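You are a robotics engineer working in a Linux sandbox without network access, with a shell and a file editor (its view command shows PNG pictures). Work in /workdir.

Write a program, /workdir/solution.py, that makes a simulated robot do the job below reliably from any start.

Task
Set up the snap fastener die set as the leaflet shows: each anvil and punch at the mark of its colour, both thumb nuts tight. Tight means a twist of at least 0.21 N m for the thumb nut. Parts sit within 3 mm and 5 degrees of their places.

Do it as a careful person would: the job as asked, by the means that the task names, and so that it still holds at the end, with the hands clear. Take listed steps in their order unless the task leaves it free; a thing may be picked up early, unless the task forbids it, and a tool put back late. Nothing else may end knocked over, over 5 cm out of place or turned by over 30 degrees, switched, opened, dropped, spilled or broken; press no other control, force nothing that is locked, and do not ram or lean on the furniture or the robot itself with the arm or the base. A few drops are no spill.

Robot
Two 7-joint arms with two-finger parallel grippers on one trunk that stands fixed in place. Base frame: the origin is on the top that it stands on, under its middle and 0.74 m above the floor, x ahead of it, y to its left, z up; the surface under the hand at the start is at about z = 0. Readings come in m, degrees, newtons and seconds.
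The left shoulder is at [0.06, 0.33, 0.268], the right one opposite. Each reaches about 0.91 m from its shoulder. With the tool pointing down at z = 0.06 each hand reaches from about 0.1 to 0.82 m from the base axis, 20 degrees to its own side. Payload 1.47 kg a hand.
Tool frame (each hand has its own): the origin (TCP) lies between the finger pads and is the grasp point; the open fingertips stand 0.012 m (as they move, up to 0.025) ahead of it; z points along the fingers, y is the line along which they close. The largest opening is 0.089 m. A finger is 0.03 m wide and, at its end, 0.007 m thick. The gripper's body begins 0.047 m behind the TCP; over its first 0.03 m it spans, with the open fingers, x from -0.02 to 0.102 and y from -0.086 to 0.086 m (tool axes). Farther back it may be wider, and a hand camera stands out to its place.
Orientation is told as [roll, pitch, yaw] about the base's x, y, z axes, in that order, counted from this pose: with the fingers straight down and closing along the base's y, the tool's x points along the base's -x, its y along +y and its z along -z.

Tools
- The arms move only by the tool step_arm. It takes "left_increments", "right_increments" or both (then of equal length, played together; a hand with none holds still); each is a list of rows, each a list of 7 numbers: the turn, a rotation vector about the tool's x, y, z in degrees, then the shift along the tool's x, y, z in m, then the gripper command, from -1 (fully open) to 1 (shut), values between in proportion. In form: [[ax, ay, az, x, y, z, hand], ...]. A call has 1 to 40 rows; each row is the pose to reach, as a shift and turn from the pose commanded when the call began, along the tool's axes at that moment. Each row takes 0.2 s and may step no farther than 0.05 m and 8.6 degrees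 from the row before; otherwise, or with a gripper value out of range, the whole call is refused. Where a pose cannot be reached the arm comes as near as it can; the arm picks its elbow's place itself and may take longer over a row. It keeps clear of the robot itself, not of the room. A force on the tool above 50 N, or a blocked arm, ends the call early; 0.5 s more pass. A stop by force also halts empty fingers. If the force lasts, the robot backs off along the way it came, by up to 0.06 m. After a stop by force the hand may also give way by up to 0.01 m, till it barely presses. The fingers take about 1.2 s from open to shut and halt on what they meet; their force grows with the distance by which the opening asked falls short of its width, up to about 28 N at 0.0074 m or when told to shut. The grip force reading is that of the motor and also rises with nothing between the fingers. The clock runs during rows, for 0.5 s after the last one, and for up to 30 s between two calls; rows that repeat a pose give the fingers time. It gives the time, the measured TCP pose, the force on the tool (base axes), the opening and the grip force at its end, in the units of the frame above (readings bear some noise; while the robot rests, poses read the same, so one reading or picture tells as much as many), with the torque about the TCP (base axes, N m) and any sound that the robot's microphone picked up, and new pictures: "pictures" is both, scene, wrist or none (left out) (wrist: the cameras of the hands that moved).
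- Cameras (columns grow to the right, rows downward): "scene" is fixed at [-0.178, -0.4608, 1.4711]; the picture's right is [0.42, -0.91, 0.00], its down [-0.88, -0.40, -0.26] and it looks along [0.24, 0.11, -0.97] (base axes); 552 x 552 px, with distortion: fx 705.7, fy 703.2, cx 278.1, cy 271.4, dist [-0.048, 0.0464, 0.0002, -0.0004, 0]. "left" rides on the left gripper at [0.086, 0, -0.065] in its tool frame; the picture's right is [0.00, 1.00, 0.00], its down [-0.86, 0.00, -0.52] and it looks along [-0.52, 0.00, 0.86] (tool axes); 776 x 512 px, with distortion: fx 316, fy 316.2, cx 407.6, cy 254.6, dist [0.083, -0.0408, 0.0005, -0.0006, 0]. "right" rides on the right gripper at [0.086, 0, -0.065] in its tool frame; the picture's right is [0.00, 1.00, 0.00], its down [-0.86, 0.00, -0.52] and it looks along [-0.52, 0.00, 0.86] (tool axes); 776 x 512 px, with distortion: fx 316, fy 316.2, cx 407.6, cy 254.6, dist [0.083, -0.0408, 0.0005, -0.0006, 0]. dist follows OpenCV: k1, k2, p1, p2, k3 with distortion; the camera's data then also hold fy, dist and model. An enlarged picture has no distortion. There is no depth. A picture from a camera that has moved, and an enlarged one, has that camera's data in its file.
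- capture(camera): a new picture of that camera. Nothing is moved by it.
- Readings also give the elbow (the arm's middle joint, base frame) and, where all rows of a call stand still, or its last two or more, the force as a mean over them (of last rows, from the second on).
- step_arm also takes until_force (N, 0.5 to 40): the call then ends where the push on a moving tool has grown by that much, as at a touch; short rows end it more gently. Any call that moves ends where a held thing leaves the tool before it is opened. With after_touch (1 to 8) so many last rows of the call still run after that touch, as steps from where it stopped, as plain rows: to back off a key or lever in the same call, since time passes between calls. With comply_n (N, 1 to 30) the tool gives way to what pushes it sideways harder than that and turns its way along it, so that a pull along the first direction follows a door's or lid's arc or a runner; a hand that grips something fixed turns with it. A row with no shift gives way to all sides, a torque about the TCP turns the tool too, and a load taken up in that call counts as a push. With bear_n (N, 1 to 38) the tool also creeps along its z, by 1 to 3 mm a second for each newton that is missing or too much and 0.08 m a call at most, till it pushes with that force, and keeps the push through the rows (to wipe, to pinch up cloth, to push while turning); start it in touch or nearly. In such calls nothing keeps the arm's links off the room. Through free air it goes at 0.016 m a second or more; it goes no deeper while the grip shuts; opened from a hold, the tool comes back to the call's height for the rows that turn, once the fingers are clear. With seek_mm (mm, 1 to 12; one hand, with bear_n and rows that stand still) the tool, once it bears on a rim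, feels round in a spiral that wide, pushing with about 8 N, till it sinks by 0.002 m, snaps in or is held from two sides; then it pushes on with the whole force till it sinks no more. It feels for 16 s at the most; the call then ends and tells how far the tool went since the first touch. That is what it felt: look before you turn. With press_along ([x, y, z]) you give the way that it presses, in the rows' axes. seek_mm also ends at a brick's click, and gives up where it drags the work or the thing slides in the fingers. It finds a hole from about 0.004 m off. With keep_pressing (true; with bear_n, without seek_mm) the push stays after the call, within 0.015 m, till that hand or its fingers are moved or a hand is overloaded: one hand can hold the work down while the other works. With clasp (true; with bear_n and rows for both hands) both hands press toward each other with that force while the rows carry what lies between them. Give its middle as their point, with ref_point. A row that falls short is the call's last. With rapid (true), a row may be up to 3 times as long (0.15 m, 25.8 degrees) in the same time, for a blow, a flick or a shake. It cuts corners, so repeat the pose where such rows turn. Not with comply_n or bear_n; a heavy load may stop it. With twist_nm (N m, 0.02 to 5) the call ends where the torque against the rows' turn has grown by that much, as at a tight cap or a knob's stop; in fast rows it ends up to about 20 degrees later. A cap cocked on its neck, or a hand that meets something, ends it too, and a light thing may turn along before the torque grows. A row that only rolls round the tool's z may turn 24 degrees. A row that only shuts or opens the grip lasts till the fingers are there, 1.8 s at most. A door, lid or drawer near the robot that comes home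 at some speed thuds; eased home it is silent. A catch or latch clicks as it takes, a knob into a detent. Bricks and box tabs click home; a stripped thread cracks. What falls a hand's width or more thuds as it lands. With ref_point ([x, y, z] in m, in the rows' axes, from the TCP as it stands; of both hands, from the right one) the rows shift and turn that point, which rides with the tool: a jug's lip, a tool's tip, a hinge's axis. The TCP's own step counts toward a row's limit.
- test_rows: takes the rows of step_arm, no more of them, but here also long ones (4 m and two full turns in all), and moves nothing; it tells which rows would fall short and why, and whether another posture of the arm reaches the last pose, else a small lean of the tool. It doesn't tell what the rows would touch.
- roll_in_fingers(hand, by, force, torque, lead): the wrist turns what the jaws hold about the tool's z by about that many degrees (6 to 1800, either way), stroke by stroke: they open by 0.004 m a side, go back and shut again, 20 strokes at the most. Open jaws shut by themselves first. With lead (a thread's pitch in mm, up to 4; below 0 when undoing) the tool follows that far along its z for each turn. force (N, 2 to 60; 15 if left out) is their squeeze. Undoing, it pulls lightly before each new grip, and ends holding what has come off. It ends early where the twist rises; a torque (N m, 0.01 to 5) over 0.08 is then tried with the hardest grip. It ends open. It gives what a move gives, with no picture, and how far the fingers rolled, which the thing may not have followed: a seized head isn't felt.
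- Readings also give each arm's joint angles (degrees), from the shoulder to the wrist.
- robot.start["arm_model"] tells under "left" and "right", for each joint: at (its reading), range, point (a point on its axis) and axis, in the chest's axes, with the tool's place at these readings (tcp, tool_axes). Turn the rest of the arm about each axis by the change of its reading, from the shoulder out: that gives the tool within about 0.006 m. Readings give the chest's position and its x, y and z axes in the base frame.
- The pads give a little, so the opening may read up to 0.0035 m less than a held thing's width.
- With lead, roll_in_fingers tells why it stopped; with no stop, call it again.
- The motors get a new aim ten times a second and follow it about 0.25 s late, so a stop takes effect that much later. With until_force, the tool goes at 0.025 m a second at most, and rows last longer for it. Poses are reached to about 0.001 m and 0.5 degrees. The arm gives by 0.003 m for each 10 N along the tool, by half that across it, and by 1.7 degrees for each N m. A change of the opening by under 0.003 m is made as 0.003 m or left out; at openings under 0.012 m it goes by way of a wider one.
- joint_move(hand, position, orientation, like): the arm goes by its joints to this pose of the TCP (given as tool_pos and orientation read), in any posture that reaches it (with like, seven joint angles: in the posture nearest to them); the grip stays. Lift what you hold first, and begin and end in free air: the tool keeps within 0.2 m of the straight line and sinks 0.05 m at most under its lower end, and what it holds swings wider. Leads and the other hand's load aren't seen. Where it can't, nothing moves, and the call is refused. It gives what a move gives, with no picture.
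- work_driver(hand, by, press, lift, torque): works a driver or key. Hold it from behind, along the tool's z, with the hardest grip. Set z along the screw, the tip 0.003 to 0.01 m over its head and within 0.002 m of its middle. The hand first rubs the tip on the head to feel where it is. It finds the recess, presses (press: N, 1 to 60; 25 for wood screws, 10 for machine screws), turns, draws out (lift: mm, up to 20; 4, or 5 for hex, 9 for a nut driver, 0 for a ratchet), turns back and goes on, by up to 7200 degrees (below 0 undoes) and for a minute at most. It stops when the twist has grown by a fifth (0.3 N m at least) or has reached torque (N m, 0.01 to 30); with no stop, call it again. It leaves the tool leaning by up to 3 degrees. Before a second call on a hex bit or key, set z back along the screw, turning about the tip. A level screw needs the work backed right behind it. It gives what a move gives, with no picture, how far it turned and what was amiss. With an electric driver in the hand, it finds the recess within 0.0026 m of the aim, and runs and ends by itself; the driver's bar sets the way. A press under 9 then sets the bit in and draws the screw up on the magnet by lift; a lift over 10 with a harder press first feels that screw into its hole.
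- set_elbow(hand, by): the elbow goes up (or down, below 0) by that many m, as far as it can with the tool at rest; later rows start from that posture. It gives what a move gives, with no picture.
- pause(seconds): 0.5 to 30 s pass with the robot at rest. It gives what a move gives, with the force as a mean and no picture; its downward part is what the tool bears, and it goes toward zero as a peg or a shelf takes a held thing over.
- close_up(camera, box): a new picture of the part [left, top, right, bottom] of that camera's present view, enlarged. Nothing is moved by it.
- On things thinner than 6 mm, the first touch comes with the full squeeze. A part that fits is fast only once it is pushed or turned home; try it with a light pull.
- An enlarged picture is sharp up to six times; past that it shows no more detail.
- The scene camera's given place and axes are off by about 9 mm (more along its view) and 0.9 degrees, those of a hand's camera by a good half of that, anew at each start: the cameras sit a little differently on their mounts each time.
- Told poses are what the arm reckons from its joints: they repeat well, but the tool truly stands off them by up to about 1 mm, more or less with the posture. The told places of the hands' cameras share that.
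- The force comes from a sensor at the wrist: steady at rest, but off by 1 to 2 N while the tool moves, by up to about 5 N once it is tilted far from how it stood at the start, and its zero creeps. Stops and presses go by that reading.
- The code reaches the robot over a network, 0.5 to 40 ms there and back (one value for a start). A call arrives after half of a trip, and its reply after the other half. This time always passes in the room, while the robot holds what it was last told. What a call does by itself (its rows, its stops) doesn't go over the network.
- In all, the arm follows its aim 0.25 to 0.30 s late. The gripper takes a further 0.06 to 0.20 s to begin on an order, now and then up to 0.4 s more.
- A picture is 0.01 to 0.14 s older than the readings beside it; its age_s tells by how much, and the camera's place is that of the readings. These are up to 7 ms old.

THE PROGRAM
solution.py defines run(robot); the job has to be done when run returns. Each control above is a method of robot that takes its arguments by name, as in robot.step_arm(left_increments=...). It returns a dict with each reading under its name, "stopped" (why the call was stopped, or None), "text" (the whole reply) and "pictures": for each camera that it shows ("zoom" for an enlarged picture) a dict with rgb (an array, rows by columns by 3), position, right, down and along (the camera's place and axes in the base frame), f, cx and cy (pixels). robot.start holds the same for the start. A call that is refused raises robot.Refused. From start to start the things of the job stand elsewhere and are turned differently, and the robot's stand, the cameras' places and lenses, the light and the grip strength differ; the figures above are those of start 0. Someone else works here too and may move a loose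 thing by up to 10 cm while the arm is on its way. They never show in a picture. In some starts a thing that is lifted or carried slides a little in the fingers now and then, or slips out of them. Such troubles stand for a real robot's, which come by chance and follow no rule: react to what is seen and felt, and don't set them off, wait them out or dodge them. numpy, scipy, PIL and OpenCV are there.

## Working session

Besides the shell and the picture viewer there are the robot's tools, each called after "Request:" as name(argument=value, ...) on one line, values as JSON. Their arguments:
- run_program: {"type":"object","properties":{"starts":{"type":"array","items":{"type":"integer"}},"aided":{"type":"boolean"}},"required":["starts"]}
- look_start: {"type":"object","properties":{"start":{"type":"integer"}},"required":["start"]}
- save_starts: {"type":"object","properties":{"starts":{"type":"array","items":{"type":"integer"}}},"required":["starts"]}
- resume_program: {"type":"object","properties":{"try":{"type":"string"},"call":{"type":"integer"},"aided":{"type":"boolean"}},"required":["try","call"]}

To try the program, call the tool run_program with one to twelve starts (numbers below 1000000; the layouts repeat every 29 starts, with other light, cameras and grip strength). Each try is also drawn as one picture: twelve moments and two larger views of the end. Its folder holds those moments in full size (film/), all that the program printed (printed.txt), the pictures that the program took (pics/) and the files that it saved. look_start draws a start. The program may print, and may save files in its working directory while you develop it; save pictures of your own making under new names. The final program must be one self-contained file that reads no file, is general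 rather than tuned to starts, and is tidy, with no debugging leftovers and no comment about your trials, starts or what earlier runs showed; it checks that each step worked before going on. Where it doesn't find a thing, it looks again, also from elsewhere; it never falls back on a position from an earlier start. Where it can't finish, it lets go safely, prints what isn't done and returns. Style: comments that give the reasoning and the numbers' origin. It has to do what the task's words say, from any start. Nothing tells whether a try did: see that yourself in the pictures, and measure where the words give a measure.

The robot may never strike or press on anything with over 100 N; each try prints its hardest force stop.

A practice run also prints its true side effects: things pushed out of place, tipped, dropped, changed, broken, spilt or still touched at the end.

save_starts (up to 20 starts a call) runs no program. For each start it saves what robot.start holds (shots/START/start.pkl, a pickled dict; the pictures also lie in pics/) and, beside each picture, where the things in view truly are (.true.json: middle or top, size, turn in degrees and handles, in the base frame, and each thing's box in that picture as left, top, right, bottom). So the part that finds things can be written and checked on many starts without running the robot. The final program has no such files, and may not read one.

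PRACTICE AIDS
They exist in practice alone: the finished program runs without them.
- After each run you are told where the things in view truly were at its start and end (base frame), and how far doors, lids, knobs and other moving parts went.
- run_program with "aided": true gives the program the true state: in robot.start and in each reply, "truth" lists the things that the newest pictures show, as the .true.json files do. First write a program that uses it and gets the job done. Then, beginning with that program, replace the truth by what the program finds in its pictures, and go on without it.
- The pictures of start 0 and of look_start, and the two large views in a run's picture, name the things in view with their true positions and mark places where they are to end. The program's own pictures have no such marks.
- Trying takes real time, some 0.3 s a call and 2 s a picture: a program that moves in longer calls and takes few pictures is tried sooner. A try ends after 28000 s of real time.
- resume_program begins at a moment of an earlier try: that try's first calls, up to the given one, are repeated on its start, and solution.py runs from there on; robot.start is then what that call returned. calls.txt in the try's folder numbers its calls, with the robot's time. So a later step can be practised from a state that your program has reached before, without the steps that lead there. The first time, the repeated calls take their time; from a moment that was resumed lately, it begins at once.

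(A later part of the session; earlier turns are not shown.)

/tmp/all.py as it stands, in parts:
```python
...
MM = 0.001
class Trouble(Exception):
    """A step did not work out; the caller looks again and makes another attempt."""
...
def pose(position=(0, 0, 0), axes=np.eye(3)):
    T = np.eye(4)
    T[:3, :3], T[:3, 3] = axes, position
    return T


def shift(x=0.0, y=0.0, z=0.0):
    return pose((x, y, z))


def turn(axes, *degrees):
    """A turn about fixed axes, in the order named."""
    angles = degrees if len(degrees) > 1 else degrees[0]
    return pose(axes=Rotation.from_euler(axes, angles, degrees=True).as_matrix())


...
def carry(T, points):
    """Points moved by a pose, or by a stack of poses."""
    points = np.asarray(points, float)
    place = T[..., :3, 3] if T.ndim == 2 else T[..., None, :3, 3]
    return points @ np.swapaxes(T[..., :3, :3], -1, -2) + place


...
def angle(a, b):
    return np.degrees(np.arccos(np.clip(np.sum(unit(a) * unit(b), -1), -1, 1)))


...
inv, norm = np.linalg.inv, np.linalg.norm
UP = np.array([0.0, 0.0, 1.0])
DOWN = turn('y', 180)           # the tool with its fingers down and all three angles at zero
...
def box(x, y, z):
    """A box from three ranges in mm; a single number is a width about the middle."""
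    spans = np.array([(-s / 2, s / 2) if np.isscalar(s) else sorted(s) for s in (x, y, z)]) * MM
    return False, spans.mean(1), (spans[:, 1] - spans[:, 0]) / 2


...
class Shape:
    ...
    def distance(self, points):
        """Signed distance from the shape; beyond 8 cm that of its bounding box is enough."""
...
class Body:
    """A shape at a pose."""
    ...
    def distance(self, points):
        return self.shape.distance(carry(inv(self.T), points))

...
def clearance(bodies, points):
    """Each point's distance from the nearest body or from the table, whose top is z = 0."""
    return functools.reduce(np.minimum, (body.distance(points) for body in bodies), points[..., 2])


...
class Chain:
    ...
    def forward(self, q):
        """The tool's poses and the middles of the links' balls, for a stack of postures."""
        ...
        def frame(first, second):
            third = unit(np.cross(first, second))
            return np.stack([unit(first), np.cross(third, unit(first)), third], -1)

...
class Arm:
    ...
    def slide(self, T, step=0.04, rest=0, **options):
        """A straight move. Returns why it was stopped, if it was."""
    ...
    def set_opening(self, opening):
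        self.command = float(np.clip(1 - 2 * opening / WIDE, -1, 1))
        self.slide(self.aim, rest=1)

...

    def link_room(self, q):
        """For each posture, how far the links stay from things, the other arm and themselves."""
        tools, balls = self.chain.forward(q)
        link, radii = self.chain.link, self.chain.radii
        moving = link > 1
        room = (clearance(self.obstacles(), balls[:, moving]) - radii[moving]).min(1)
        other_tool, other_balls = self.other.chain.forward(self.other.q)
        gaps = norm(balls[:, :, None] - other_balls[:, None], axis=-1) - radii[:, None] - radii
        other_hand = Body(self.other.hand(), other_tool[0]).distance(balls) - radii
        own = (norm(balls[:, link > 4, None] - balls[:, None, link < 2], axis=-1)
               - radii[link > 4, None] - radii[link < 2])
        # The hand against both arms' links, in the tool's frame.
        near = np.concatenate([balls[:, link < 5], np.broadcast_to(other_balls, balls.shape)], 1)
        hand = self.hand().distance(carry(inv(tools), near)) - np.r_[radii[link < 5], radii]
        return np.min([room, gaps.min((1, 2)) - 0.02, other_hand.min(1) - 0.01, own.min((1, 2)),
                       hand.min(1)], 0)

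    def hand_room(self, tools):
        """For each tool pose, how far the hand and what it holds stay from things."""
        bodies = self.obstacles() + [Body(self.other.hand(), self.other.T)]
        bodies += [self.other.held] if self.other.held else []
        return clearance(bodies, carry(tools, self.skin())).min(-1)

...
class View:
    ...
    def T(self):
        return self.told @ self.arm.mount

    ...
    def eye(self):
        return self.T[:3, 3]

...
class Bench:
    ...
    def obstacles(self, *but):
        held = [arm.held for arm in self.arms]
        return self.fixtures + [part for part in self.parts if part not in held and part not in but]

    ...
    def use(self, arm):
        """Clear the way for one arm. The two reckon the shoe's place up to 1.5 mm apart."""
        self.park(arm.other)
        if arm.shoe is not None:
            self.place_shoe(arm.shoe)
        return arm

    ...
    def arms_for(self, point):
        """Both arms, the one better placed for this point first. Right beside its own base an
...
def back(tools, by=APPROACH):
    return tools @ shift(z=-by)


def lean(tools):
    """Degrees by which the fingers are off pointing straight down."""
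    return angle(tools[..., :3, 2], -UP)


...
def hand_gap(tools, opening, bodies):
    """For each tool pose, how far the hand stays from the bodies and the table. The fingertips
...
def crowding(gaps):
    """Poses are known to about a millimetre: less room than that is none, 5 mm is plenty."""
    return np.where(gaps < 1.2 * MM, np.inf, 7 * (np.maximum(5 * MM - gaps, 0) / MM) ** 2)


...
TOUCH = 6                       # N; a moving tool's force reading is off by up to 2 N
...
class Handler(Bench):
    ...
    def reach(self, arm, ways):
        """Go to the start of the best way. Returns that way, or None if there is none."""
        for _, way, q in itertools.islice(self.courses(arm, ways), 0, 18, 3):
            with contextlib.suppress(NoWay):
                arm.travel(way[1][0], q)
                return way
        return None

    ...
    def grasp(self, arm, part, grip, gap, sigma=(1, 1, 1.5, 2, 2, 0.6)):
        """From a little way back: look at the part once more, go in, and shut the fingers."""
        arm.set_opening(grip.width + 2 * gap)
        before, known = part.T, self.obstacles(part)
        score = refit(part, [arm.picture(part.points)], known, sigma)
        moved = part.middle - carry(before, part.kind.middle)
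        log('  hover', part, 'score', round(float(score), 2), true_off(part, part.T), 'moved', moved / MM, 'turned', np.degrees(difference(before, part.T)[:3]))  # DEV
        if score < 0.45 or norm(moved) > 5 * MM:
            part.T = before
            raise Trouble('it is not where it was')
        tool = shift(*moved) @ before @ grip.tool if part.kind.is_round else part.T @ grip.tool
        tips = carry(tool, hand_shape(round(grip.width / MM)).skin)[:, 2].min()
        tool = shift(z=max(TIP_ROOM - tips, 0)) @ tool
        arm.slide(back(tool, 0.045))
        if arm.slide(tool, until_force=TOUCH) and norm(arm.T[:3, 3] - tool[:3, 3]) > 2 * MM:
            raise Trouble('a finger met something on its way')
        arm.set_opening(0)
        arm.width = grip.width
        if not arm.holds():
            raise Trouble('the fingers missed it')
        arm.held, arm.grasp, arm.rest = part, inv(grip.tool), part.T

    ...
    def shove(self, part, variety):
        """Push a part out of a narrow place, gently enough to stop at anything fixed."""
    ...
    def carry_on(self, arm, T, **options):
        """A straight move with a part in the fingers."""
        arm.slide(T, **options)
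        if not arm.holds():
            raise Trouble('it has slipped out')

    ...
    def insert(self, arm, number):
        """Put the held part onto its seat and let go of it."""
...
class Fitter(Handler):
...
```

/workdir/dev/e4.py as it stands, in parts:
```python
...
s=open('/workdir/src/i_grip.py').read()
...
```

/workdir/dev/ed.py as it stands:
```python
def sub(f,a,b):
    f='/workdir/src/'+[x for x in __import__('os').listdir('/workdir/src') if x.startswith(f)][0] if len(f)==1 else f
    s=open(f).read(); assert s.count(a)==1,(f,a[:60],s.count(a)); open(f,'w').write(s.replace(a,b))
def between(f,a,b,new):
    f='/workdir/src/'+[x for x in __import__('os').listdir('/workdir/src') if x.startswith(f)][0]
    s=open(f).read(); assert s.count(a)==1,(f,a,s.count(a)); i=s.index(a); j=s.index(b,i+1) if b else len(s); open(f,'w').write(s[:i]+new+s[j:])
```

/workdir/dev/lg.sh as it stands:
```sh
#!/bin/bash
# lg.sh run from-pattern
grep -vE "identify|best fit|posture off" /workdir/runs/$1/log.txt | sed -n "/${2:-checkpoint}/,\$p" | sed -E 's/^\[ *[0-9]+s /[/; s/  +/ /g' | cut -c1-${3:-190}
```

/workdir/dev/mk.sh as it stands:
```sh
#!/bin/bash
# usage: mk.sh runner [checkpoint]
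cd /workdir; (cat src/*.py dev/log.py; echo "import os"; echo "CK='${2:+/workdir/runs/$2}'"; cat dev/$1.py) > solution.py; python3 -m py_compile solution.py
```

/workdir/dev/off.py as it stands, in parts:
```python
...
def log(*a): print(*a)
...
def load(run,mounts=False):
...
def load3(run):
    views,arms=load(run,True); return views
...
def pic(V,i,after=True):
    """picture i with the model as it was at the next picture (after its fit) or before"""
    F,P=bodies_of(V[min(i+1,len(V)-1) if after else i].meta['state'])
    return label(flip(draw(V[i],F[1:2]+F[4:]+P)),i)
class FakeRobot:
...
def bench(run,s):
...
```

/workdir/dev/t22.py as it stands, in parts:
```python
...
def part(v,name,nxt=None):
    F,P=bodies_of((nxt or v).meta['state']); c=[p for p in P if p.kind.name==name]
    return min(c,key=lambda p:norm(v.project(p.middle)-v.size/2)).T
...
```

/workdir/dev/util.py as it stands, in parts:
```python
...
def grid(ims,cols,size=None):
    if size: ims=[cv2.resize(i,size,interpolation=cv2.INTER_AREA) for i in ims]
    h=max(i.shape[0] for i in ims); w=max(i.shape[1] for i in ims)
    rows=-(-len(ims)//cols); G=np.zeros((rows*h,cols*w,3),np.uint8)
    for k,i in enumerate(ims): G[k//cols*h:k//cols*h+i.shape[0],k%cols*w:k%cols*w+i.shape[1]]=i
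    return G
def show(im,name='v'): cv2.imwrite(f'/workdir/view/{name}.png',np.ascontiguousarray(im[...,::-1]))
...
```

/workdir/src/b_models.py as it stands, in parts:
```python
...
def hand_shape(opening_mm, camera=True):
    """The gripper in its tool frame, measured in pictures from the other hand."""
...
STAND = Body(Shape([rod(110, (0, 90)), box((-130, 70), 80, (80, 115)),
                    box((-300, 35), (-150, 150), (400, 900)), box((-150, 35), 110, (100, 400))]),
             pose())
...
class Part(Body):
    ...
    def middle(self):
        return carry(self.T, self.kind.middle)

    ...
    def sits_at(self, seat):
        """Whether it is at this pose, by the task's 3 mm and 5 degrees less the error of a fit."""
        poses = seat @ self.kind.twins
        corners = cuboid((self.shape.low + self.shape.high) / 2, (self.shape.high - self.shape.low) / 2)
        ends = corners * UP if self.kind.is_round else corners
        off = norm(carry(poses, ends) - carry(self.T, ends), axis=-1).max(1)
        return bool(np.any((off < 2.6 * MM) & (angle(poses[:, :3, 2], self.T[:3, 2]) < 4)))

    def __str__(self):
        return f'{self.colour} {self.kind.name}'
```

```bash
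cd /workdir/dev; cat > t42.py <<'E'
from off import *
import re
D=pickle.load(open('/workdir/runs/021_start5/self.pkl','rb'))
b=Fitter(FakeRobot('021_start5')); A={a.name:a for a in b.arms}
rows=[]
for d in D:
    arm=A[d['arm']]; ch=arm.chain; why=re.findall(r'row \d+: ([^;]*);',' '.join(d['why'])); why=why[0] if why else str(d['stopped'])
    tools,balls=ch.forward(d['q']); balls=balls[0]; link,r=ch.link,ch.radii
    ot,ob=arm.other.chain.forward(d['oq']); ob=ob[0]
    H=Body(hand_shape(round(d['opening']*1e3)),d['T']); H0=Body(hand_shape(round(d['opening']*1e3),False),d['T'])
    g=norm(balls[:,None]-ob[None],axis=-1)-r[:,None]-r; j=np.unravel_index(np.argmin(g),g.shape)
    ho=H.distance(ob)-r; ho0=H0.distance(ob)-r
    st=STAND.distance(balls)-r; i=np.argmin(st)
    hs=STAND.distance(carry(d['T'],H.shape.skin)); hs0=STAND.distance(carry(d['T'],H0.shape.skin))
    own=norm(balls[link>4,None]-balls[None,link<2],axis=-1)-r[link>4,None]-r[link<2]
    hw=(H.distance(balls[link<5])-r[link<5]); hw0=(H0.distance(balls[link<5])-r[link<5])
    d.update(reason=why)
    rows.append((why[-18:],f"{arm.name[0]} z{d['T'][2,3]:.2f} | LL {g[j]*1e3:3.0f}({link[j[0]]},{link[j[1]]}) HO {ho.min()*1e3:3.0f}/{ho0.min()*1e3:3.0f}({link[ho.argmin()]}) | LS {st[i]*1e3:3.0f}({link[i]} z{balls[i,2]:.2f}) HS {hs.min()*1e3:3.0f}/{hs0.min()*1e3:3.0f} | own {own.min()*1e3:3.0f} Hown {hw.min()*1e3:3.0f}/{hw0.min()*1e3:3.0f}"))
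print(collections.Counter(w for w,_ in rows))
for w in sorted({w for w,_ in rows}):
    print(w)
    for _,t in [r for r in rows if r[0]==w][:17]: print('  ',t)
E
python3 t42.py
```

```text
Counter({"t the robot's body": 47, 'meet the other arm': 31, 'None': 13, 's at the shoulder)': 2})
None
   r z0.22 | LL 132(7,3) HO  80/ 80(1) | LS -105(6 z0.46) HS -40/-40 | own 241 Hown  41/ 41
   r z0.16 | LL 144(7,1) HO  85/ 85(1) | LS -67(6 z0.38) HS -53/-53 | own 203 Hown  42/ 48
   r z0.12 | LL 113(7,1) HO  79/ 79(1) | LS -30(6 z0.36) HS -24/-24 | own 178 Hown  42/ 42
   r z0.16 | LL  90(7,1) HO  44/ 44(1) | LS -57(6 z0.41) HS  -6/ -6 | own 258 Hown  42/ 46
   r z0.30 | LL 214(7,3) HO 158/158(1) | LS -45(6 z0.54) HS -55/-55 | own 250 Hown  42/ 47
   r z0.16 | LL  98(6,3) HO  61/ 61(1) | LS -57(4 z0.41) HS -17/-17 | own 235 Hown  43/ 43
   r z0.30 | LL  99(6,3) HO  64/ 64(3) | LS -130(6 z0.55) HS -56/-56 | own 311 Hown  41/ 49
   r z0.13 | LL  97(6,3) HO  31/101(1) | LS -78(6 z0.37) HS -13/-13 | own 235 Hown  42/ 42
   l z0.12 | LL  83(6,3) HO  36/ 82(1) | LS -79(6 z0.37) HS -17/-17 | own 261 Hown  43/ 43
   l z0.16 | LL  36(6,3) HO  75/ 75(3) | LS -93(4 z0.47) HS  -5/ -4 | own 313 Hown  42/ 49
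   l z0.30 | LL 165(6,3) HO 112/145(3) | LS -108(6 z0.55) HS -55/-55 | own 263 Hown  41/ 41
   l z0.16 | LL  81(6,3) HO  60/ 72(1) | LS -72(4 z0.44) HS -25/-25 | own 249 Hown  42/ 42
   l z0.13 | LL  83(6,3) HO  72/ 80(3) | LS -78(6 z0.37) HS -20/-20 | own 234 Hown  41/ 41
meet the other arm
   r z0.12 | LL  26(7,1) HO   9/  9(1) | LS  15(3 z0.50) HS  92/ 92 | own 398 Hown  41/ 41
   r z0.13 | LL  31(7,1) HO  14/ 14(1) | LS  30(6 z0.37) HS  80/ 80 | own 324 Hown  42/ 42
   r z0.22 | LL  75(7,1) HO  32/ 32(1) | LS  83(3 z0.49) HS  80/ 80 | own 419 Hown  37/ 42
   r z0.12 | LL  46(7,1) HO  25/ 25(1) | LS  17(6 z0.37) HS  77/ 77 | own 302 Hown  42/ 42
   r z0.30 | LL 103(7,1) HO   9/  9(1) | LS  10(3 z0.51) HS  83/ 83 | own 471 Hown  42/ 42
   r z0.22 | LL  64(7,1) HO  26/ 26(1) | LS -13(6 z0.45) HS  58/ 58 | own 347 Hown  42/ 42
   r z0.13 | LL  47(7,1) HO  32/ 32(1) | LS -20(4 z0.60) HS  80/ 80 | own 326 Hown  42/ 43
   r z0.12 | LL  81(7,1) HO  15/ 52(1) | LS  29(3 z0.55) HS  78/ 78 | own 237 Hown  42/ 42
   r z0.12 | LL  47(7,1) HO  32/ 32(1) | LS  14(3 z0.54) HS  80/ 80 | own 304 Hown  42/ 42
   r z0.30 | LL 109(7,1) HO  31/103(1) | LS  37(4 z0.55) HS  75/ 75 | own 423 Hown  35/ 35
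   r z0.13 | LL  40(7,1) HO  15/ 15(1) | LS -14(3 z0.53) HS  80/ 80 | own 303 Hown  42/ 48
   r z0.13 | LL  33(7,1) HO  18/ 18(1) | LS   1(3 z0.52) HS  81/ 81 | own 380 Hown  41/ 41
   r z0.22 | LL  70(7,1) HO  25/ 25(1) | LS  31(4 z0.47) HS  72/ 72 | own 343 Hown  42/ 48
   r z0.30 | LL 142(7,3) HO  54/ 86(1) | LS -34(6 z0.55) HS -10/-10 | own 335 Hown  43/ 43
   r z0.30 | LL 112(7,1) HO  34/ 34(1) | LS  38(6 z0.55) HS  73/ 73 | own 403 Hown  43/ 43
   r z0.16 | LL  60(7,1) HO   0/ 51(1) | LS  33(3 z0.50) HS 130/130 | own 424 Hown  42/ 42
   r z0.16 | LL  44(7,1) HO  16/ 16(1) | LS  16(3 z0.54) HS  80/ 80 | own 325 Hown  42/ 46
s at the shoulder)
   r z0.22 | LL 460(7,1) HO 356/406(1) | LS  87(6 z0.43) HS  81/ 82 | own  18 Hown  14/ 14
   r z0.13 | LL 476(1,1) HO 522/522(1) | LS  93(1 z0.27) HS 185/185 | own -19 Hown  31/ 31
t the robot's body
   r z0.16 | LL 251(7,1) HO 212/212(1) | LS -23(6 z0.39) HS -34/-34 | own  81 Hown  42/ 44
   r z0.12 | LL 435(3,3) HO 584/584(1) | LS  45(3 z0.21) HS 236/236 | own  -2 Hown  -2/ -2
   r z0.30 | LL 252(6,3) HO 190/214(3) | LS -101(6 z0.55) HS -37/-37 | own 205 Hown  42/ 42
   r z0.12 | LL 481(7,1) HO 424/452(1) | LS  98(1 z0.27) HS  89/117 | own  -2 Hown  -9/ -9
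   r z0.22 | LL 471(7,1) HO 437/437(1) | LS 117(1 z0.27) HS 102/102 | own  54 Hown  -4/ -1
   r z0.22 | LL 444(3,3) HO 486/522(1) | LS  59(3 z0.35) HS 165/165 | own  52 Hown   0/  0
   r z0.22 | LL 226(6,3) HO 189/189(3) | LS -116(6 z0.47) HS -53/-53 | own 168 Hown  43/ 43
   r z0.12 | LL 467(1,1) HO 472/495(1) | LS  84(1 z0.27) HS 139/139 | own -12 Hown  -3/ -3
   r z0.16 | LL 231(7,1) HO 186/186(1) | LS -56(6 z0.41) HS -45/-45 | own 145 Hown  42/ 42
   r z0.12 | LL 395(7,1) HO 327/367(1) | LS  30(6 z0.36) HS  79/ 80 | own  -7 Hown -19/-19
   r z0.16 | LL 357(3,3) HO 548/587(1) | LS  13(3 z0.34) HS 224/224 | own  29 Hown   8/  8
   r z0.16 | LL 273(7,1) HO 135/190(1) | LS -22(6 z0.37) HS -54/-23 | own  28 Hown  42/ 42
   r z0.22 | LL 418(7,1) HO 376/376(1) | LS  49(6 z0.47) HS  60/ 60 | own  55 Hown -14/  7
   r z0.16 | LL 176(7,1) HO 127/127(1) | LS -66(4 z0.44) HS -52/-52 | own 176 Hown  42/ 42
   r z0.12 | LL 457(6,1) HO 458/458(1) | LS  81(1 z0.27) HS 129/129 | own  79 Hown  17/ 17
   r z0.22 | LL 206(6,3) HO 119/178(1) | LS -106(6 z0.47) HS -54/-54 | own 189 Hown  42/ 42
   r z0.22 | LL 262(3,1) HO 532/588(1) | LS -66(3 z0.43) HS 212/242 | own  63 Hown   3/  3
```

```bash
cd /workdir/dev; cat > t43.py <<'E'
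from off import *
import re
D=pickle.load(open('/workdir/runs/021_start5/self.pkl','rb'))
b=Fitter(FakeRobot('021_start5')); A={a.name:a for a in b.arms}
def seg(a,b,n=40): return np.linspace(a,b,n)
def dist(P,Q):
    d=norm(P[:,None]-Q[None],axis=-1); i=np.unravel_index(d.argmin(),d.shape); return d[i],i
for key in ('other arm','body'):
  print(key)
  for d in D:
    if key not in ' '.join(d['why']): continue
    arm=A[d['arm']]; ch=arm.chain; tg=arm.other if key=='other arm' else arm
    ax=carry(d['T'],seg(np.array([0,0,0.02]),np.array([0,0,-0.25]),55))
    sh=tg.chain.shoulder
    base=seg(sh*(1,1,0),sh,28)
    x,(i,j)=dist(ax,base)
    loc=carry(inv(d['T']),base[j])
    foot=dist(ax,seg(np.zeros(3),UP*0.268,28))
    if key=='other arm' or x<0.2: print(f"  {arm.name[0]} axis-base {x*1e3:4.0f} tool z {20-5*i} base z {base[j,2]*1e3:.0f} local {np.round(loc*1e3)} | mid {foot[0]*1e3:.0f}")
    else: print(f"  {arm.name[0]} far {x*1e3:4.0f} mid {foot[0]*1e3:.0f} at tool z {20-5*foot[1][0]} z {foot[1][1]*10}  tcp {d['T'][:3,3]}")
E
python3 t43.py | awk 'NR<=24 || (NR>32 && NR<62)'
```

```text
other arm
  r axis-base  158 tool z -145 base z 268 local [ -85. -133. -143.] | mid 310
  r axis-base  171 tool z -145 base z 268 local [ 111.  130. -143.] | mid 250
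  r axis-base  199 tool z -90 base z 268 local [-36. 196. -89.] | mid 196
  r axis-base  188 tool z -145 base z 268 local [ -21. -187. -144.] | mid 199
  r axis-base  123 tool z 20 base z 268 local [111. -53.  32.] | mid 313
  r axis-base  186 tool z -75 base z 268 local [-105. -153.  -74.] | mid 215
  r axis-base  188 tool z -145 base z 268 local [-188.   -6. -143.] | mid 234
  r axis-base  142 tool z 20 base z 109 local [122. -37.  84.] | mid 201
  r axis-base  188 tool z -185 base z 268 local [  85. -168. -185.] | mid 206
  r axis-base  232 tool z -95 base z 268 local [231.  21. -96.] | mid 225
  r axis-base  119 tool z 20 base z 109 local [-23. 113.  50.] | mid 235
  r axis-base  167 tool z 15 base z 109 local [-144.  -85.   17.] | mid 292
  r axis-base  179 tool z -50 base z 268 local [-177.   21.  -48.] | mid 233
  r axis-base  226 tool z 20 base z 268 local [222.  37.  32.] | mid 136
  r axis-base  153 tool z 20 base z 268 local [147. -41.  32.] | mid 254
  r axis-base  182 tool z -110 base z 268 local [ 179.  -35. -108.] | mid 342
  r axis-base  160 tool z 20 base z 139 local [-144.   69.   33.] | mid 265
  r axis-base  221 tool z -105 base z 268 local [-210.  -66. -104.] | mid 93
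  r axis-base  177 tool z 15 base z 208 local [ 31. 174.  15.] | mid 235
  l axis-base  182 tool z 20 base z 198 local [-57. 172.  26.] | mid 245
  l axis-base  154 tool z 15 base z 109 local [132.  78.  16.] | mid 328
  l axis-base  137 tool z 20 base z 198 local [-101.  -75.   74.] | mid 280
  l axis-base  133 tool z 20 base z 268 local [-106.  -79.   32.] | mid 313
body
  r far  267 mid 26 at tool z 20 z 140  tcp [ 0.03 -0.02  0.16]
  r axis-base  130 tool z -145 base z 268 local [-121.  -48. -143.] | mid 459
  r far  283 mid 67 at tool z 20 z 270  tcp [ 0.05 -0.05  0.3 ]
  r axis-base  131 tool z -145 base z 268 local [ 103.  -80. -144.] | mid 335
  r axis-base   83 tool z 20 base z 198 local [68. 16. 64.] | mid 329
  r axis-base  117 tool z -50 base z 268 local [-67. -96. -48.] | mid 399
  r far  307 mid 32 at tool z 20 z 200  tcp [ 0.02 -0.03  0.22]
  r axis-base  121 tool z -55 base z 179 local [-106.  -59.  -56.] | mid 352
  r far  295 mid 49 at tool z 20 z 140  tcp [ 0.03 -0.04  0.16]
  r axis-base  131 tool z -160 base z 268 local [ -35. -126. -159.] | mid 228
  r axis-base  132 tool z -110 base z 268 local [ -11. -131. -109.] | mid 449
  r far  233 mid 63 at tool z -20 z 180  tcp [ 0.06 -0.01  0.16]
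  r axis-base  120 tool z -50 base z 268 local [ 84.  87. -48.] | mid 241
  r far  349 mid 40 at tool z -110 z 270  tcp [0.04 0.02 0.16]
  r axis-base   97 tool z 20 base z 109 local [21. 82. 67.] | mid 336
  r far  328 mid 19 at tool z 20 z 200  tcp [ 0.02 -0.    0.22]
  r axis-base  104 tool z 20 base z 198 local [ 46. -93.  32.] | mid 436
  r axis-base  134 tool z -55 base z 208 local [ 51. 124. -57.] | mid 199
  r far  306 mid 90 at tool z 20 z 140  tcp [ 0.09 -0.02  0.16]
  r axis-base   82 tool z 20 base z 198 local [-74.   8.  56.] | mid 213
  l far  353 mid 57 at tool z 20 z 110  tcp [ 0.04 -0.04  0.13]
  l axis-base  122 tool z -145 base z 268 local [ -71.  -99. -144.] | mid 267
  l far  335 mid 37 at tool z 20 z 140  tcp [ 0.04 -0.    0.16]
  l far  339 mid 47 at tool z 20 z 110  tcp [ 0.05 -0.01  0.13]
  l axis-base  123 tool z -50 base z 268 local [ 80. -94. -48.] | mid 422
  l far  332 mid 29 at tool z -105 z 270  tcp [ 0.03 -0.    0.16]
  l axis-base  123 tool z -145 base z 268 local [  76.  -97. -143.] | mid 454
  l far  278 mid 46 at tool z 20 z 110  tcp [0.05 0.02 0.12]
```

```bash
cd /workdir; cat > /tmp/e.py <<'E'
import sys; sys.path.insert(0,'/workdir/dev')
from ed import *
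between('d','    def link_room(self, q):','    def hand_room(',
'''    def link_room(self, q):
        """For each posture, how far the links stay from things, the other arm and themselves.
        The robot's own guard halts a hand up to 35 mm from the other arm and 17 mm from its own
        base, so most of that much is no room."""
        tools, balls = self.chain.forward(q)
        link, radii = self.chain.link, self.chain.radii
        moving = link > 1
        room = (clearance(self.obstacles(), balls[:, moving]) - radii[moving]).min(1)
        other_tool, other_balls = self.other.chain.forward(self.other.q)
        gaps = norm(balls[:, :, None] - other_balls[:, None], axis=-1) - radii[:, None] - radii
        other_hand = Body(self.other.hand(), other_tool[0]).distance(balls) - radii
        own = (norm(balls[:, link > 4, None] - balls[:, None, link < 2], axis=-1)
               - radii[link > 4, None] - radii[link < 2])
        # The hand against both arms' links, in the tool's frame.
        near = np.concatenate([balls[:, link < 5], np.broadcast_to(other_balls, balls.shape)], 1)
        kept = np.r_[(radii + 0.01 * (link < 2))[link < 5], radii + 0.03 * (link < 7)]
        hand = self.hand().distance(carry(inv(tools), near)) - kept
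        return np.min([room, gaps.min((1, 2)) - 0.02, other_hand.min(1) - 0.01, own.min((1, 2)),
                       hand.min(1)], 0)

''')
sub('b','''                    box((-300, 35), (-150, 150), (400, 900)), box((-150, 35), 110, (100, 400))]),''',
'''                    box((-300, 0), (-150, 150), (400, 900)), box((-150, 25), 110, (100, 400))]),''')
sub('j','''        if arm.slide(tool, until_force=TOUCH) and norm(arm.T[:3, 3] - tool[:3, 3]) > 2 * MM:
            raise Trouble('a finger met something on its way')''','''        arm.slide(tool, until_force=TOUCH)
        if norm(arm.T[:3, 3] - tool[:3, 3]) > 2.5 * MM:
            raise Trouble('the fingers did not get all the way to it')''')
E
python3 /tmp/e.py; cd dev; ./lg.sh 020_start4 "TROUBLE red anvil" 170 | grep -E "pick|examine|shove|TROUBLE" | head -20; cat > t40.py <<'E'
from off import *
V=load3('020_start4')
show(grid([pic(V,i) for i in (len(V)-4,len(V)-3,len(V)-2,len(V)-1)],2,(700,462)))
b=bench('020_start4',256)
for p in b.parts:
    if p.seat is None and norm(p.middle[:2]-(0.27,0.21))<0.06: print(p,p.middle*1e3,p.T[:3,2],p.T[:3,3]*1e3)
for f in b.fixtures[4:]: print(f.T[:3,3]*1e3)
E
python3 t40.py
```

```text
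[c165 #56] TROUBLE red anvil it cannot be seated from this grip ~~~~~~~~~~~^^^^^^^^^^^^^
[c178 #58] examine red [0.15 0.1 0.02] [array([0.15, 0.1 , 0.02])] red anvil
[c178 #58] TROUBLE red punch there is no way to grip it ^^^^^^^^^^^^^^^^^^^^^^^^^^^^^^^^^^^^^^^^^^^^^^^^^^^^^^^^^^^^^^^^^^^^^^^^^^^
[c182 #60] examine red [0.28 0.19 0.01] [array([0.28, 0.19, 0.02])] red punch
[c186 #60] pick red anvil right direct cost 60 slant 0 width 22 gap 0.007 lean 0 [(289, 'left'), (201, 'right')]
[c210 #64] shove red punch left cost 308 [0.32 0.22 0.03] [0.3 0.21 0.03] 0.0
[c213 #64] TROUBLE red punch there is no way to grip it ^^^^^^^^^^^^^^^^^^^^^^^^^^^^^^^^^^^^^^^^^^^^^^^^^^^^^^^^^^^^^^^^^^^^^^^^^^^
[c217 #66] examine red [0.26 0.18 0.01] [array([0.27, 0.19, 0.02])] red punch
[c217 #66] TROUBLE blue anvil there is no way to grip it ^^^^^^^^^^^^^^^^^^^^^^^^^^^^^^^^^^^^^^^^^^^^^^^^^^^^^^^^^^^^^^^^^^^^^^^^^^^
[c222 #68] examine blue [0.27 0.22 0.01] [array([0.27, 0.22, 0.01])] blue anvil
[c222 #68] TROUBLE blue anvil there is no way to grip it ^^^^^^^^^^^^^^^^^^^^^^^^^^^^^^^^^^^^^^^^^^^^^^^^^^^^^^^^^^^^^^^^^^^^^^^^^^^
[c226 #70] examine blue [0.27 0.22 0.01] [array([0.27, 0.22, 0.01])] blue anvil
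[c226 #70] TROUBLE blue anvil there is no way to grip it ^^^^^^^^^^^^^^^^^^^^^^^^^^^^^^^^^^^^^^^^^^^^^^^^^^^^^^^^^^^^^^^^^^^^^^^^^^^
[c230 #72] examine blue [0.27 0.22 0.01] [array([0.27, 0.22, 0.01])] blue anvil
[c230 #72] TROUBLE blue anvil there is no way to grip it ^^^^^^^^^^^^^^^^^^^^^^^^^^^^^^^^^^^^^^^^^^^^^^^^^^^^^^^^^^^^^^^^^^^^^^^^^^^
[c234 #74] examine blue [0.27 0.22 0.01] [array([0.27, 0.22, 0.02])] blue anvil
[c234 #74] TROUBLE blue anvil there is no way to grip it ^^^^^^^^^^^^^^^^^^^^^^^^^^^^^^^^^^^^^^^^^^^^^^^^^^^^^^^^^^^^^^^^^^^^^^^^^^^
[c238 #76] examine blue [0.27 0.22 0.01] [array([0.27, 0.22, 0.02])] blue anvil
[c238 #76] TROUBLE blue anvil there is no way to grip it ^^^^^^^^^^^^^^^^^^^^^^^^^^^^^^^^^^^^^^^^^^^^^^^^^^^^^^^^^^^^^^^^^^^^^^^^^^^
[c242 #78] examine blue [0.27 0.22 0.01] [array([0.27, 0.22, 0.01])] blue anvilTraceback (most recent call last):
  File "/workdir/dev/t40.py", line 4, in <module>
    b=bench('020_start4',256)
  File "/workdir/dev/off.py", line 75, in bench
    if isinstance(s,int): s=pickle.load(open(f'/workdir/runs/{run}/ck{s}.pkl','rb'))
                                        ~~~~^^^^^^^^^^^^^^^^^^^^^^^^^^^^^^^^^^^^^^^
FileNotFoundError: [Errno 2] No such file or directory: '/workdir/runs/020_start4/ck256.pkl'
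```

View /workdir/view/v.png

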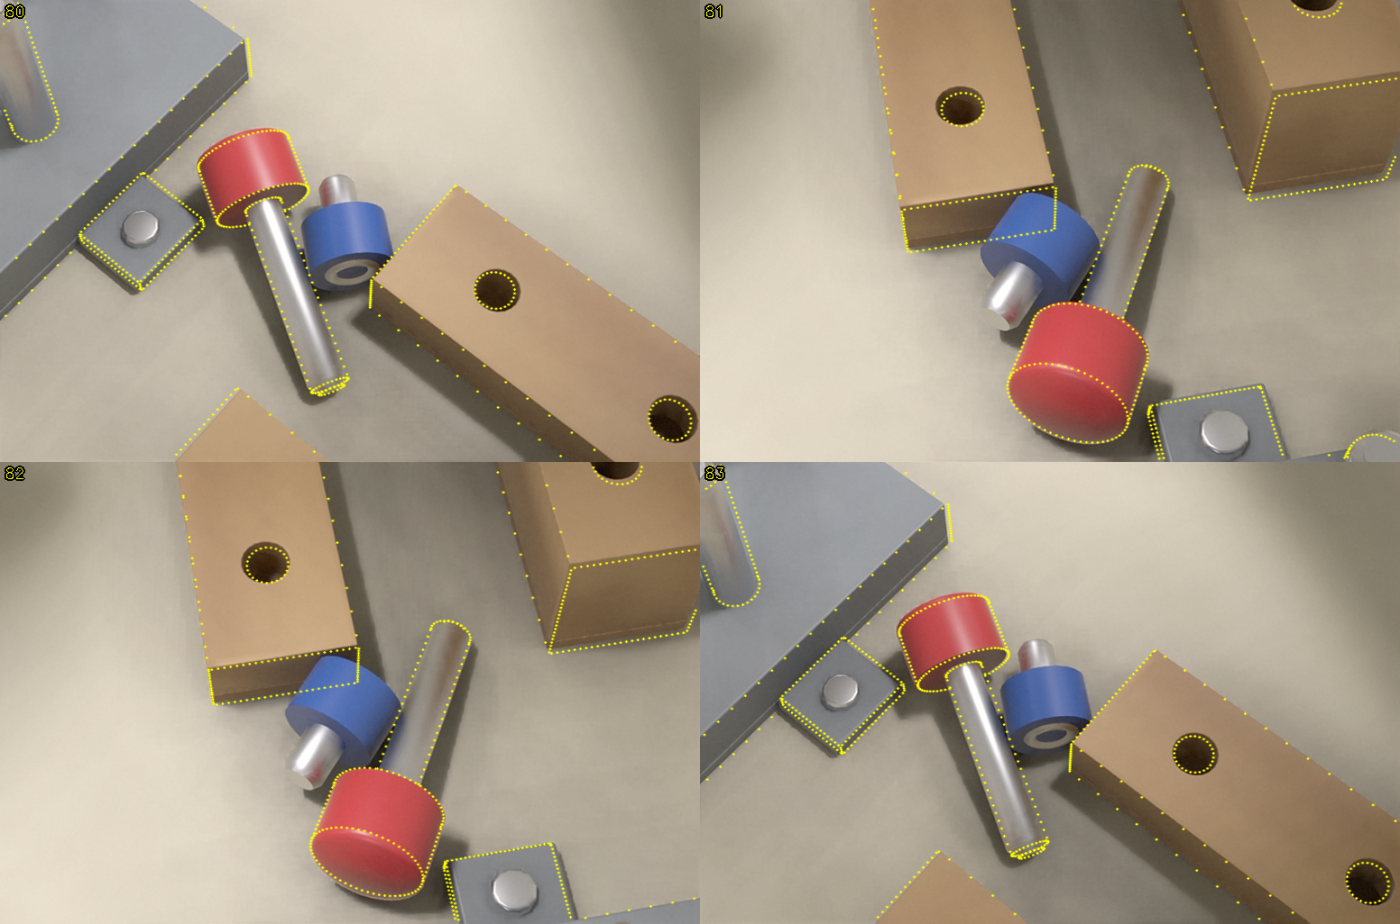

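```bash
cd /workdir; cat > /tmp/e.py <<'E'
import sys; sys.path.insert(0,'/workdir/dev')
from ed import *
between('i','def shoves(part, bodies):',None,
'''def shoves(group, bodies):
    """Ways to push parts that no grip fits out into the open with the shut fingers, as (cost,
    tool at the start, tool at the end). Parts slide along a wall that they graze."""
    points, hand = np.vstack([part.points for part in group]) + 2 * MM * UP, hand_shape(0)
    bodies = near(bodies, group[0].middle, 0.35)
    leans = [np.eye(4), *(turn(axis, degrees) for axis in 'xy' for degrees in (-20, 20))]
    for heading in range(0, 360, 15):
        moves = np.arange(0, 0.13, 3 * MM)[:, None] * turn('z', heading)[:3, 0]
        room = np.min([body.distance(points + moves[:, None]).min(1) for body in bodies], 0)
        grazed = min(room[0], 0) - np.minimum.accumulate(np.minimum(room, 0))
        costs = (9000 * np.maximum(0.035 - room, 0) + 500 * norm(moves, axis=1) + 25000 * grazed
                 + np.where(grazed < 6 * MM, 0, np.inf))
        far = 7 + np.argmin(costs[7:])                                          # 2 cm at the least
        for tilt, yaw, aside in itertools.product(leans, range(0, 360, 90), (0, -8 * MM, 8 * MM)):
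            tool = shift(*points.mean(0)) @ turn('z', heading) @ shift(y=aside) @ tilt @ turn('z', yaw) @ DOWN
            tool = shift(z=points[:, 2].min() - carry(tool, hand.skin)[:, 2].min()) @ tool
            behind = costs[far] < np.inf and np.argmax(
                Body(hand, tool).distance(points[::3] + moves[:, None]).min(1) > 4 * MM)
            if behind:
                path = np.array([pose(move - moves[behind]) @ tool for move in moves[:far + 2]])
                extra = crowding(hand_gap(np.r_[[back(path[0])], path[::3]], 0, bodies)).max()
                if extra < np.inf:
                    yield costs[far] + extra + 2 * lean(tool) + 4000 * abs(aside), path[0], path[-1]
''')
between('j','    def shove(self, part, variety):','    def carry_on(',
'''    def shove(self, part, variety):
        """Push a part out of a narrow place, gently enough to stop at anything fixed. Loose parts
        that wedge it in may be swept along; they are looked for anew afterwards."""
        groups = [[part], [part] + [other for other in self.obstacles(part) if other in self.parts
                                    and other.seat is None and other.points[:, 2].max() < 0.045
                                    and other.distance(part.points).min() < 0.012]]
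        if len(groups[1]) == 1 or min(body.distance(part.points).min() for body in self.obstacles(*groups[1])) > 0.03:
            groups.pop()
        ways = sorted(((cost + self.chance.uniform(0, variety / 3), [back(start), start, end, back(end)], group)
                       for group in groups for cost, start, end in shoves(group, self.obstacles(*group))),
                      key=lambda way: way[0])[:40]
        for arm in self.arms_for(part.middle) if ways else []:
            self.use(arm).set_opening(0)
            if way := self.reach(arm, ways):
                _, (_, start, end, _), group = way
                log('shove', [str(p) for p in group], arm.name, 'cost', round(way[0]), start[:3, 3], end[:3, 3], lean(start))  # DEV
                if not arm.slide(start, until_force=TOUCH):
                    arm.slide(end, until_force=TOUCH)
                    part.T = shift(*(arm.T - start)[:2, 3]) @ part.T
                    self.parts = [other for other in self.parts if other not in group[1:]]
                arm.slide(back(arm.aim), step=0.02)
                return

''')
E
python3 /tmp/e.py; cd dev; ls ../runs/020_start4/ck* | sed 's/.*ck//' | tr '\n' ' '; cat > t36.py <<'E'
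from off import *
for ck in (140,242):
  b=bench('020_start4',ck); P=[p for p in b.parts if p.seat is None and norm(p.middle[:2]-(0.27,0.21))<0.06]
  for g in ([P[0]],[P[1]],P):
    t=time.time(); S=sorted(shoves(g,b.obstacles(*g)),key=lambda s:s[0]); print([str(p) for p in g],round(time.time()-t),len(S))
    for c,a,e in S[:3]: print('   ',round(c),a[:3,3]*1e3,e[:3,3]*1e3,lean(a),a[:3,0])
E
python3 t36.py
```

```text
115.pkl 140.pkl 146.pkl 165.pkl 178.pkl 182.pkl 205.pkl 213.pkl 217.pkl 222.pkl 226.pkl 230.pkl 234.pkl 238.pkl 242.pkl 246.pkl 250.pkl 254.pkl ['blue anvil'] 7 16
    423 [236.8  200.11  31.25] [257.59 212.11  31.25] 19.999999999999975 [0.81 0.47 0.34]
    423 [236.8  200.11  31.25] [257.59 212.11  31.25] 19.999999999999993 [-0.81 -0.47 -0.34]
    439 [242.   203.11  28.  ] [262.78 215.11  28.  ] 19.999999999999993 [-0.87 -0.5  -0.  ]
['red punch'] 6 47
    452 [306.85 209.93  30.71] [286.06 197.93  30.71] 19.999999999999975 [ 0.47 -0.81  0.34]
    452 [306.85 209.93  30.71] [286.06 197.93  30.71] 20.00000000000001 [-0.47  0.81 -0.34]
    488 [298.91 251.32  26.7 ] [292.7  228.14  26.7 ] 0.0 [ 0.26  0.97 -0.  ]
['blue anvil', 'red punch'] 6 101
    287 [318.68 212.69  26.7 ] [237.54 190.95  26.7 ] 0.0 [ 0.97  0.26 -0.  ]
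    287 [318.68 212.69  26.7 ] [237.54 190.95  26.7 ] 0.0 [-0.97 -0.26 -0.  ]
    310 [235.47 221.97  27.46] [360.08 188.58  27.46] 19.999999999999993 [-0.97  0.26 -0.  ]
['red punch'] 5 22
    422 [232.67 182.12  30.11] [253.46 194.12  30.11] 19.999999999999975 [0.81 0.47 0.34]
    422 [232.67 182.12  30.11] [253.46 194.12  30.11] 19.999999999999993 [-0.81 -0.47 -0.34]
    436 [240.47 186.62  30.11] [261.25 198.62  30.11] 19.999999999999975 [-0.81 -0.47  0.34]
['blue anvil'] 6 0
['red punch', 'blue anvil'] 8 264
    181 [303.44 219.22  26.1 ] [210.71 194.37  26.1 ] 0.0 [ 0.97  0.26 -0.  ]
    181 [303.44 219.22  26.1 ] [210.71 194.37  26.1 ] 0.0 [-0.97 -0.26 -0.  ]
    213 [299.71 209.94  26.1 ] [206.98 185.09  26.1 ] 0.0 [ 0.97  0.26 -0.  ]
```

```bash
cd /workdir; cat > /tmp/e.py <<'E'
import sys; sys.path.insert(0,'/workdir/dev')
from ed import *
sub('i','''                    yield costs[far] + extra + 2 * lean(tool) + 4000 * abs(aside), path[0], path[-1]
''','''                    extra += 2 * lean(tool) + 4000 * abs(aside) + 30 * (yaw % 180 == 0)     # best broadside
                    yield costs[far] + extra, path[0], path[-1]
''')
between('b','        poses = seat @ self.kind.twins','    def __str__',
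'''        poses, centre = seat @ self.kind.twins, [(self.shape.low + self.shape.high) / 2]
        off = norm(carry(poses, centre)[:, 0] - carry(self.T, centre), axis=-1)
        askew = np.max([angle(poses[:, :3, axis], self.T[:3, axis])
                        for axis in ([2] if self.kind.is_round else [1, 2])], 0)
        return bool(np.any((off < 2.6 * MM) & (askew < 4)))

''')
E
python3 /tmp/e.py; dev/mk.sh run_work
```

```text
(no output)
```

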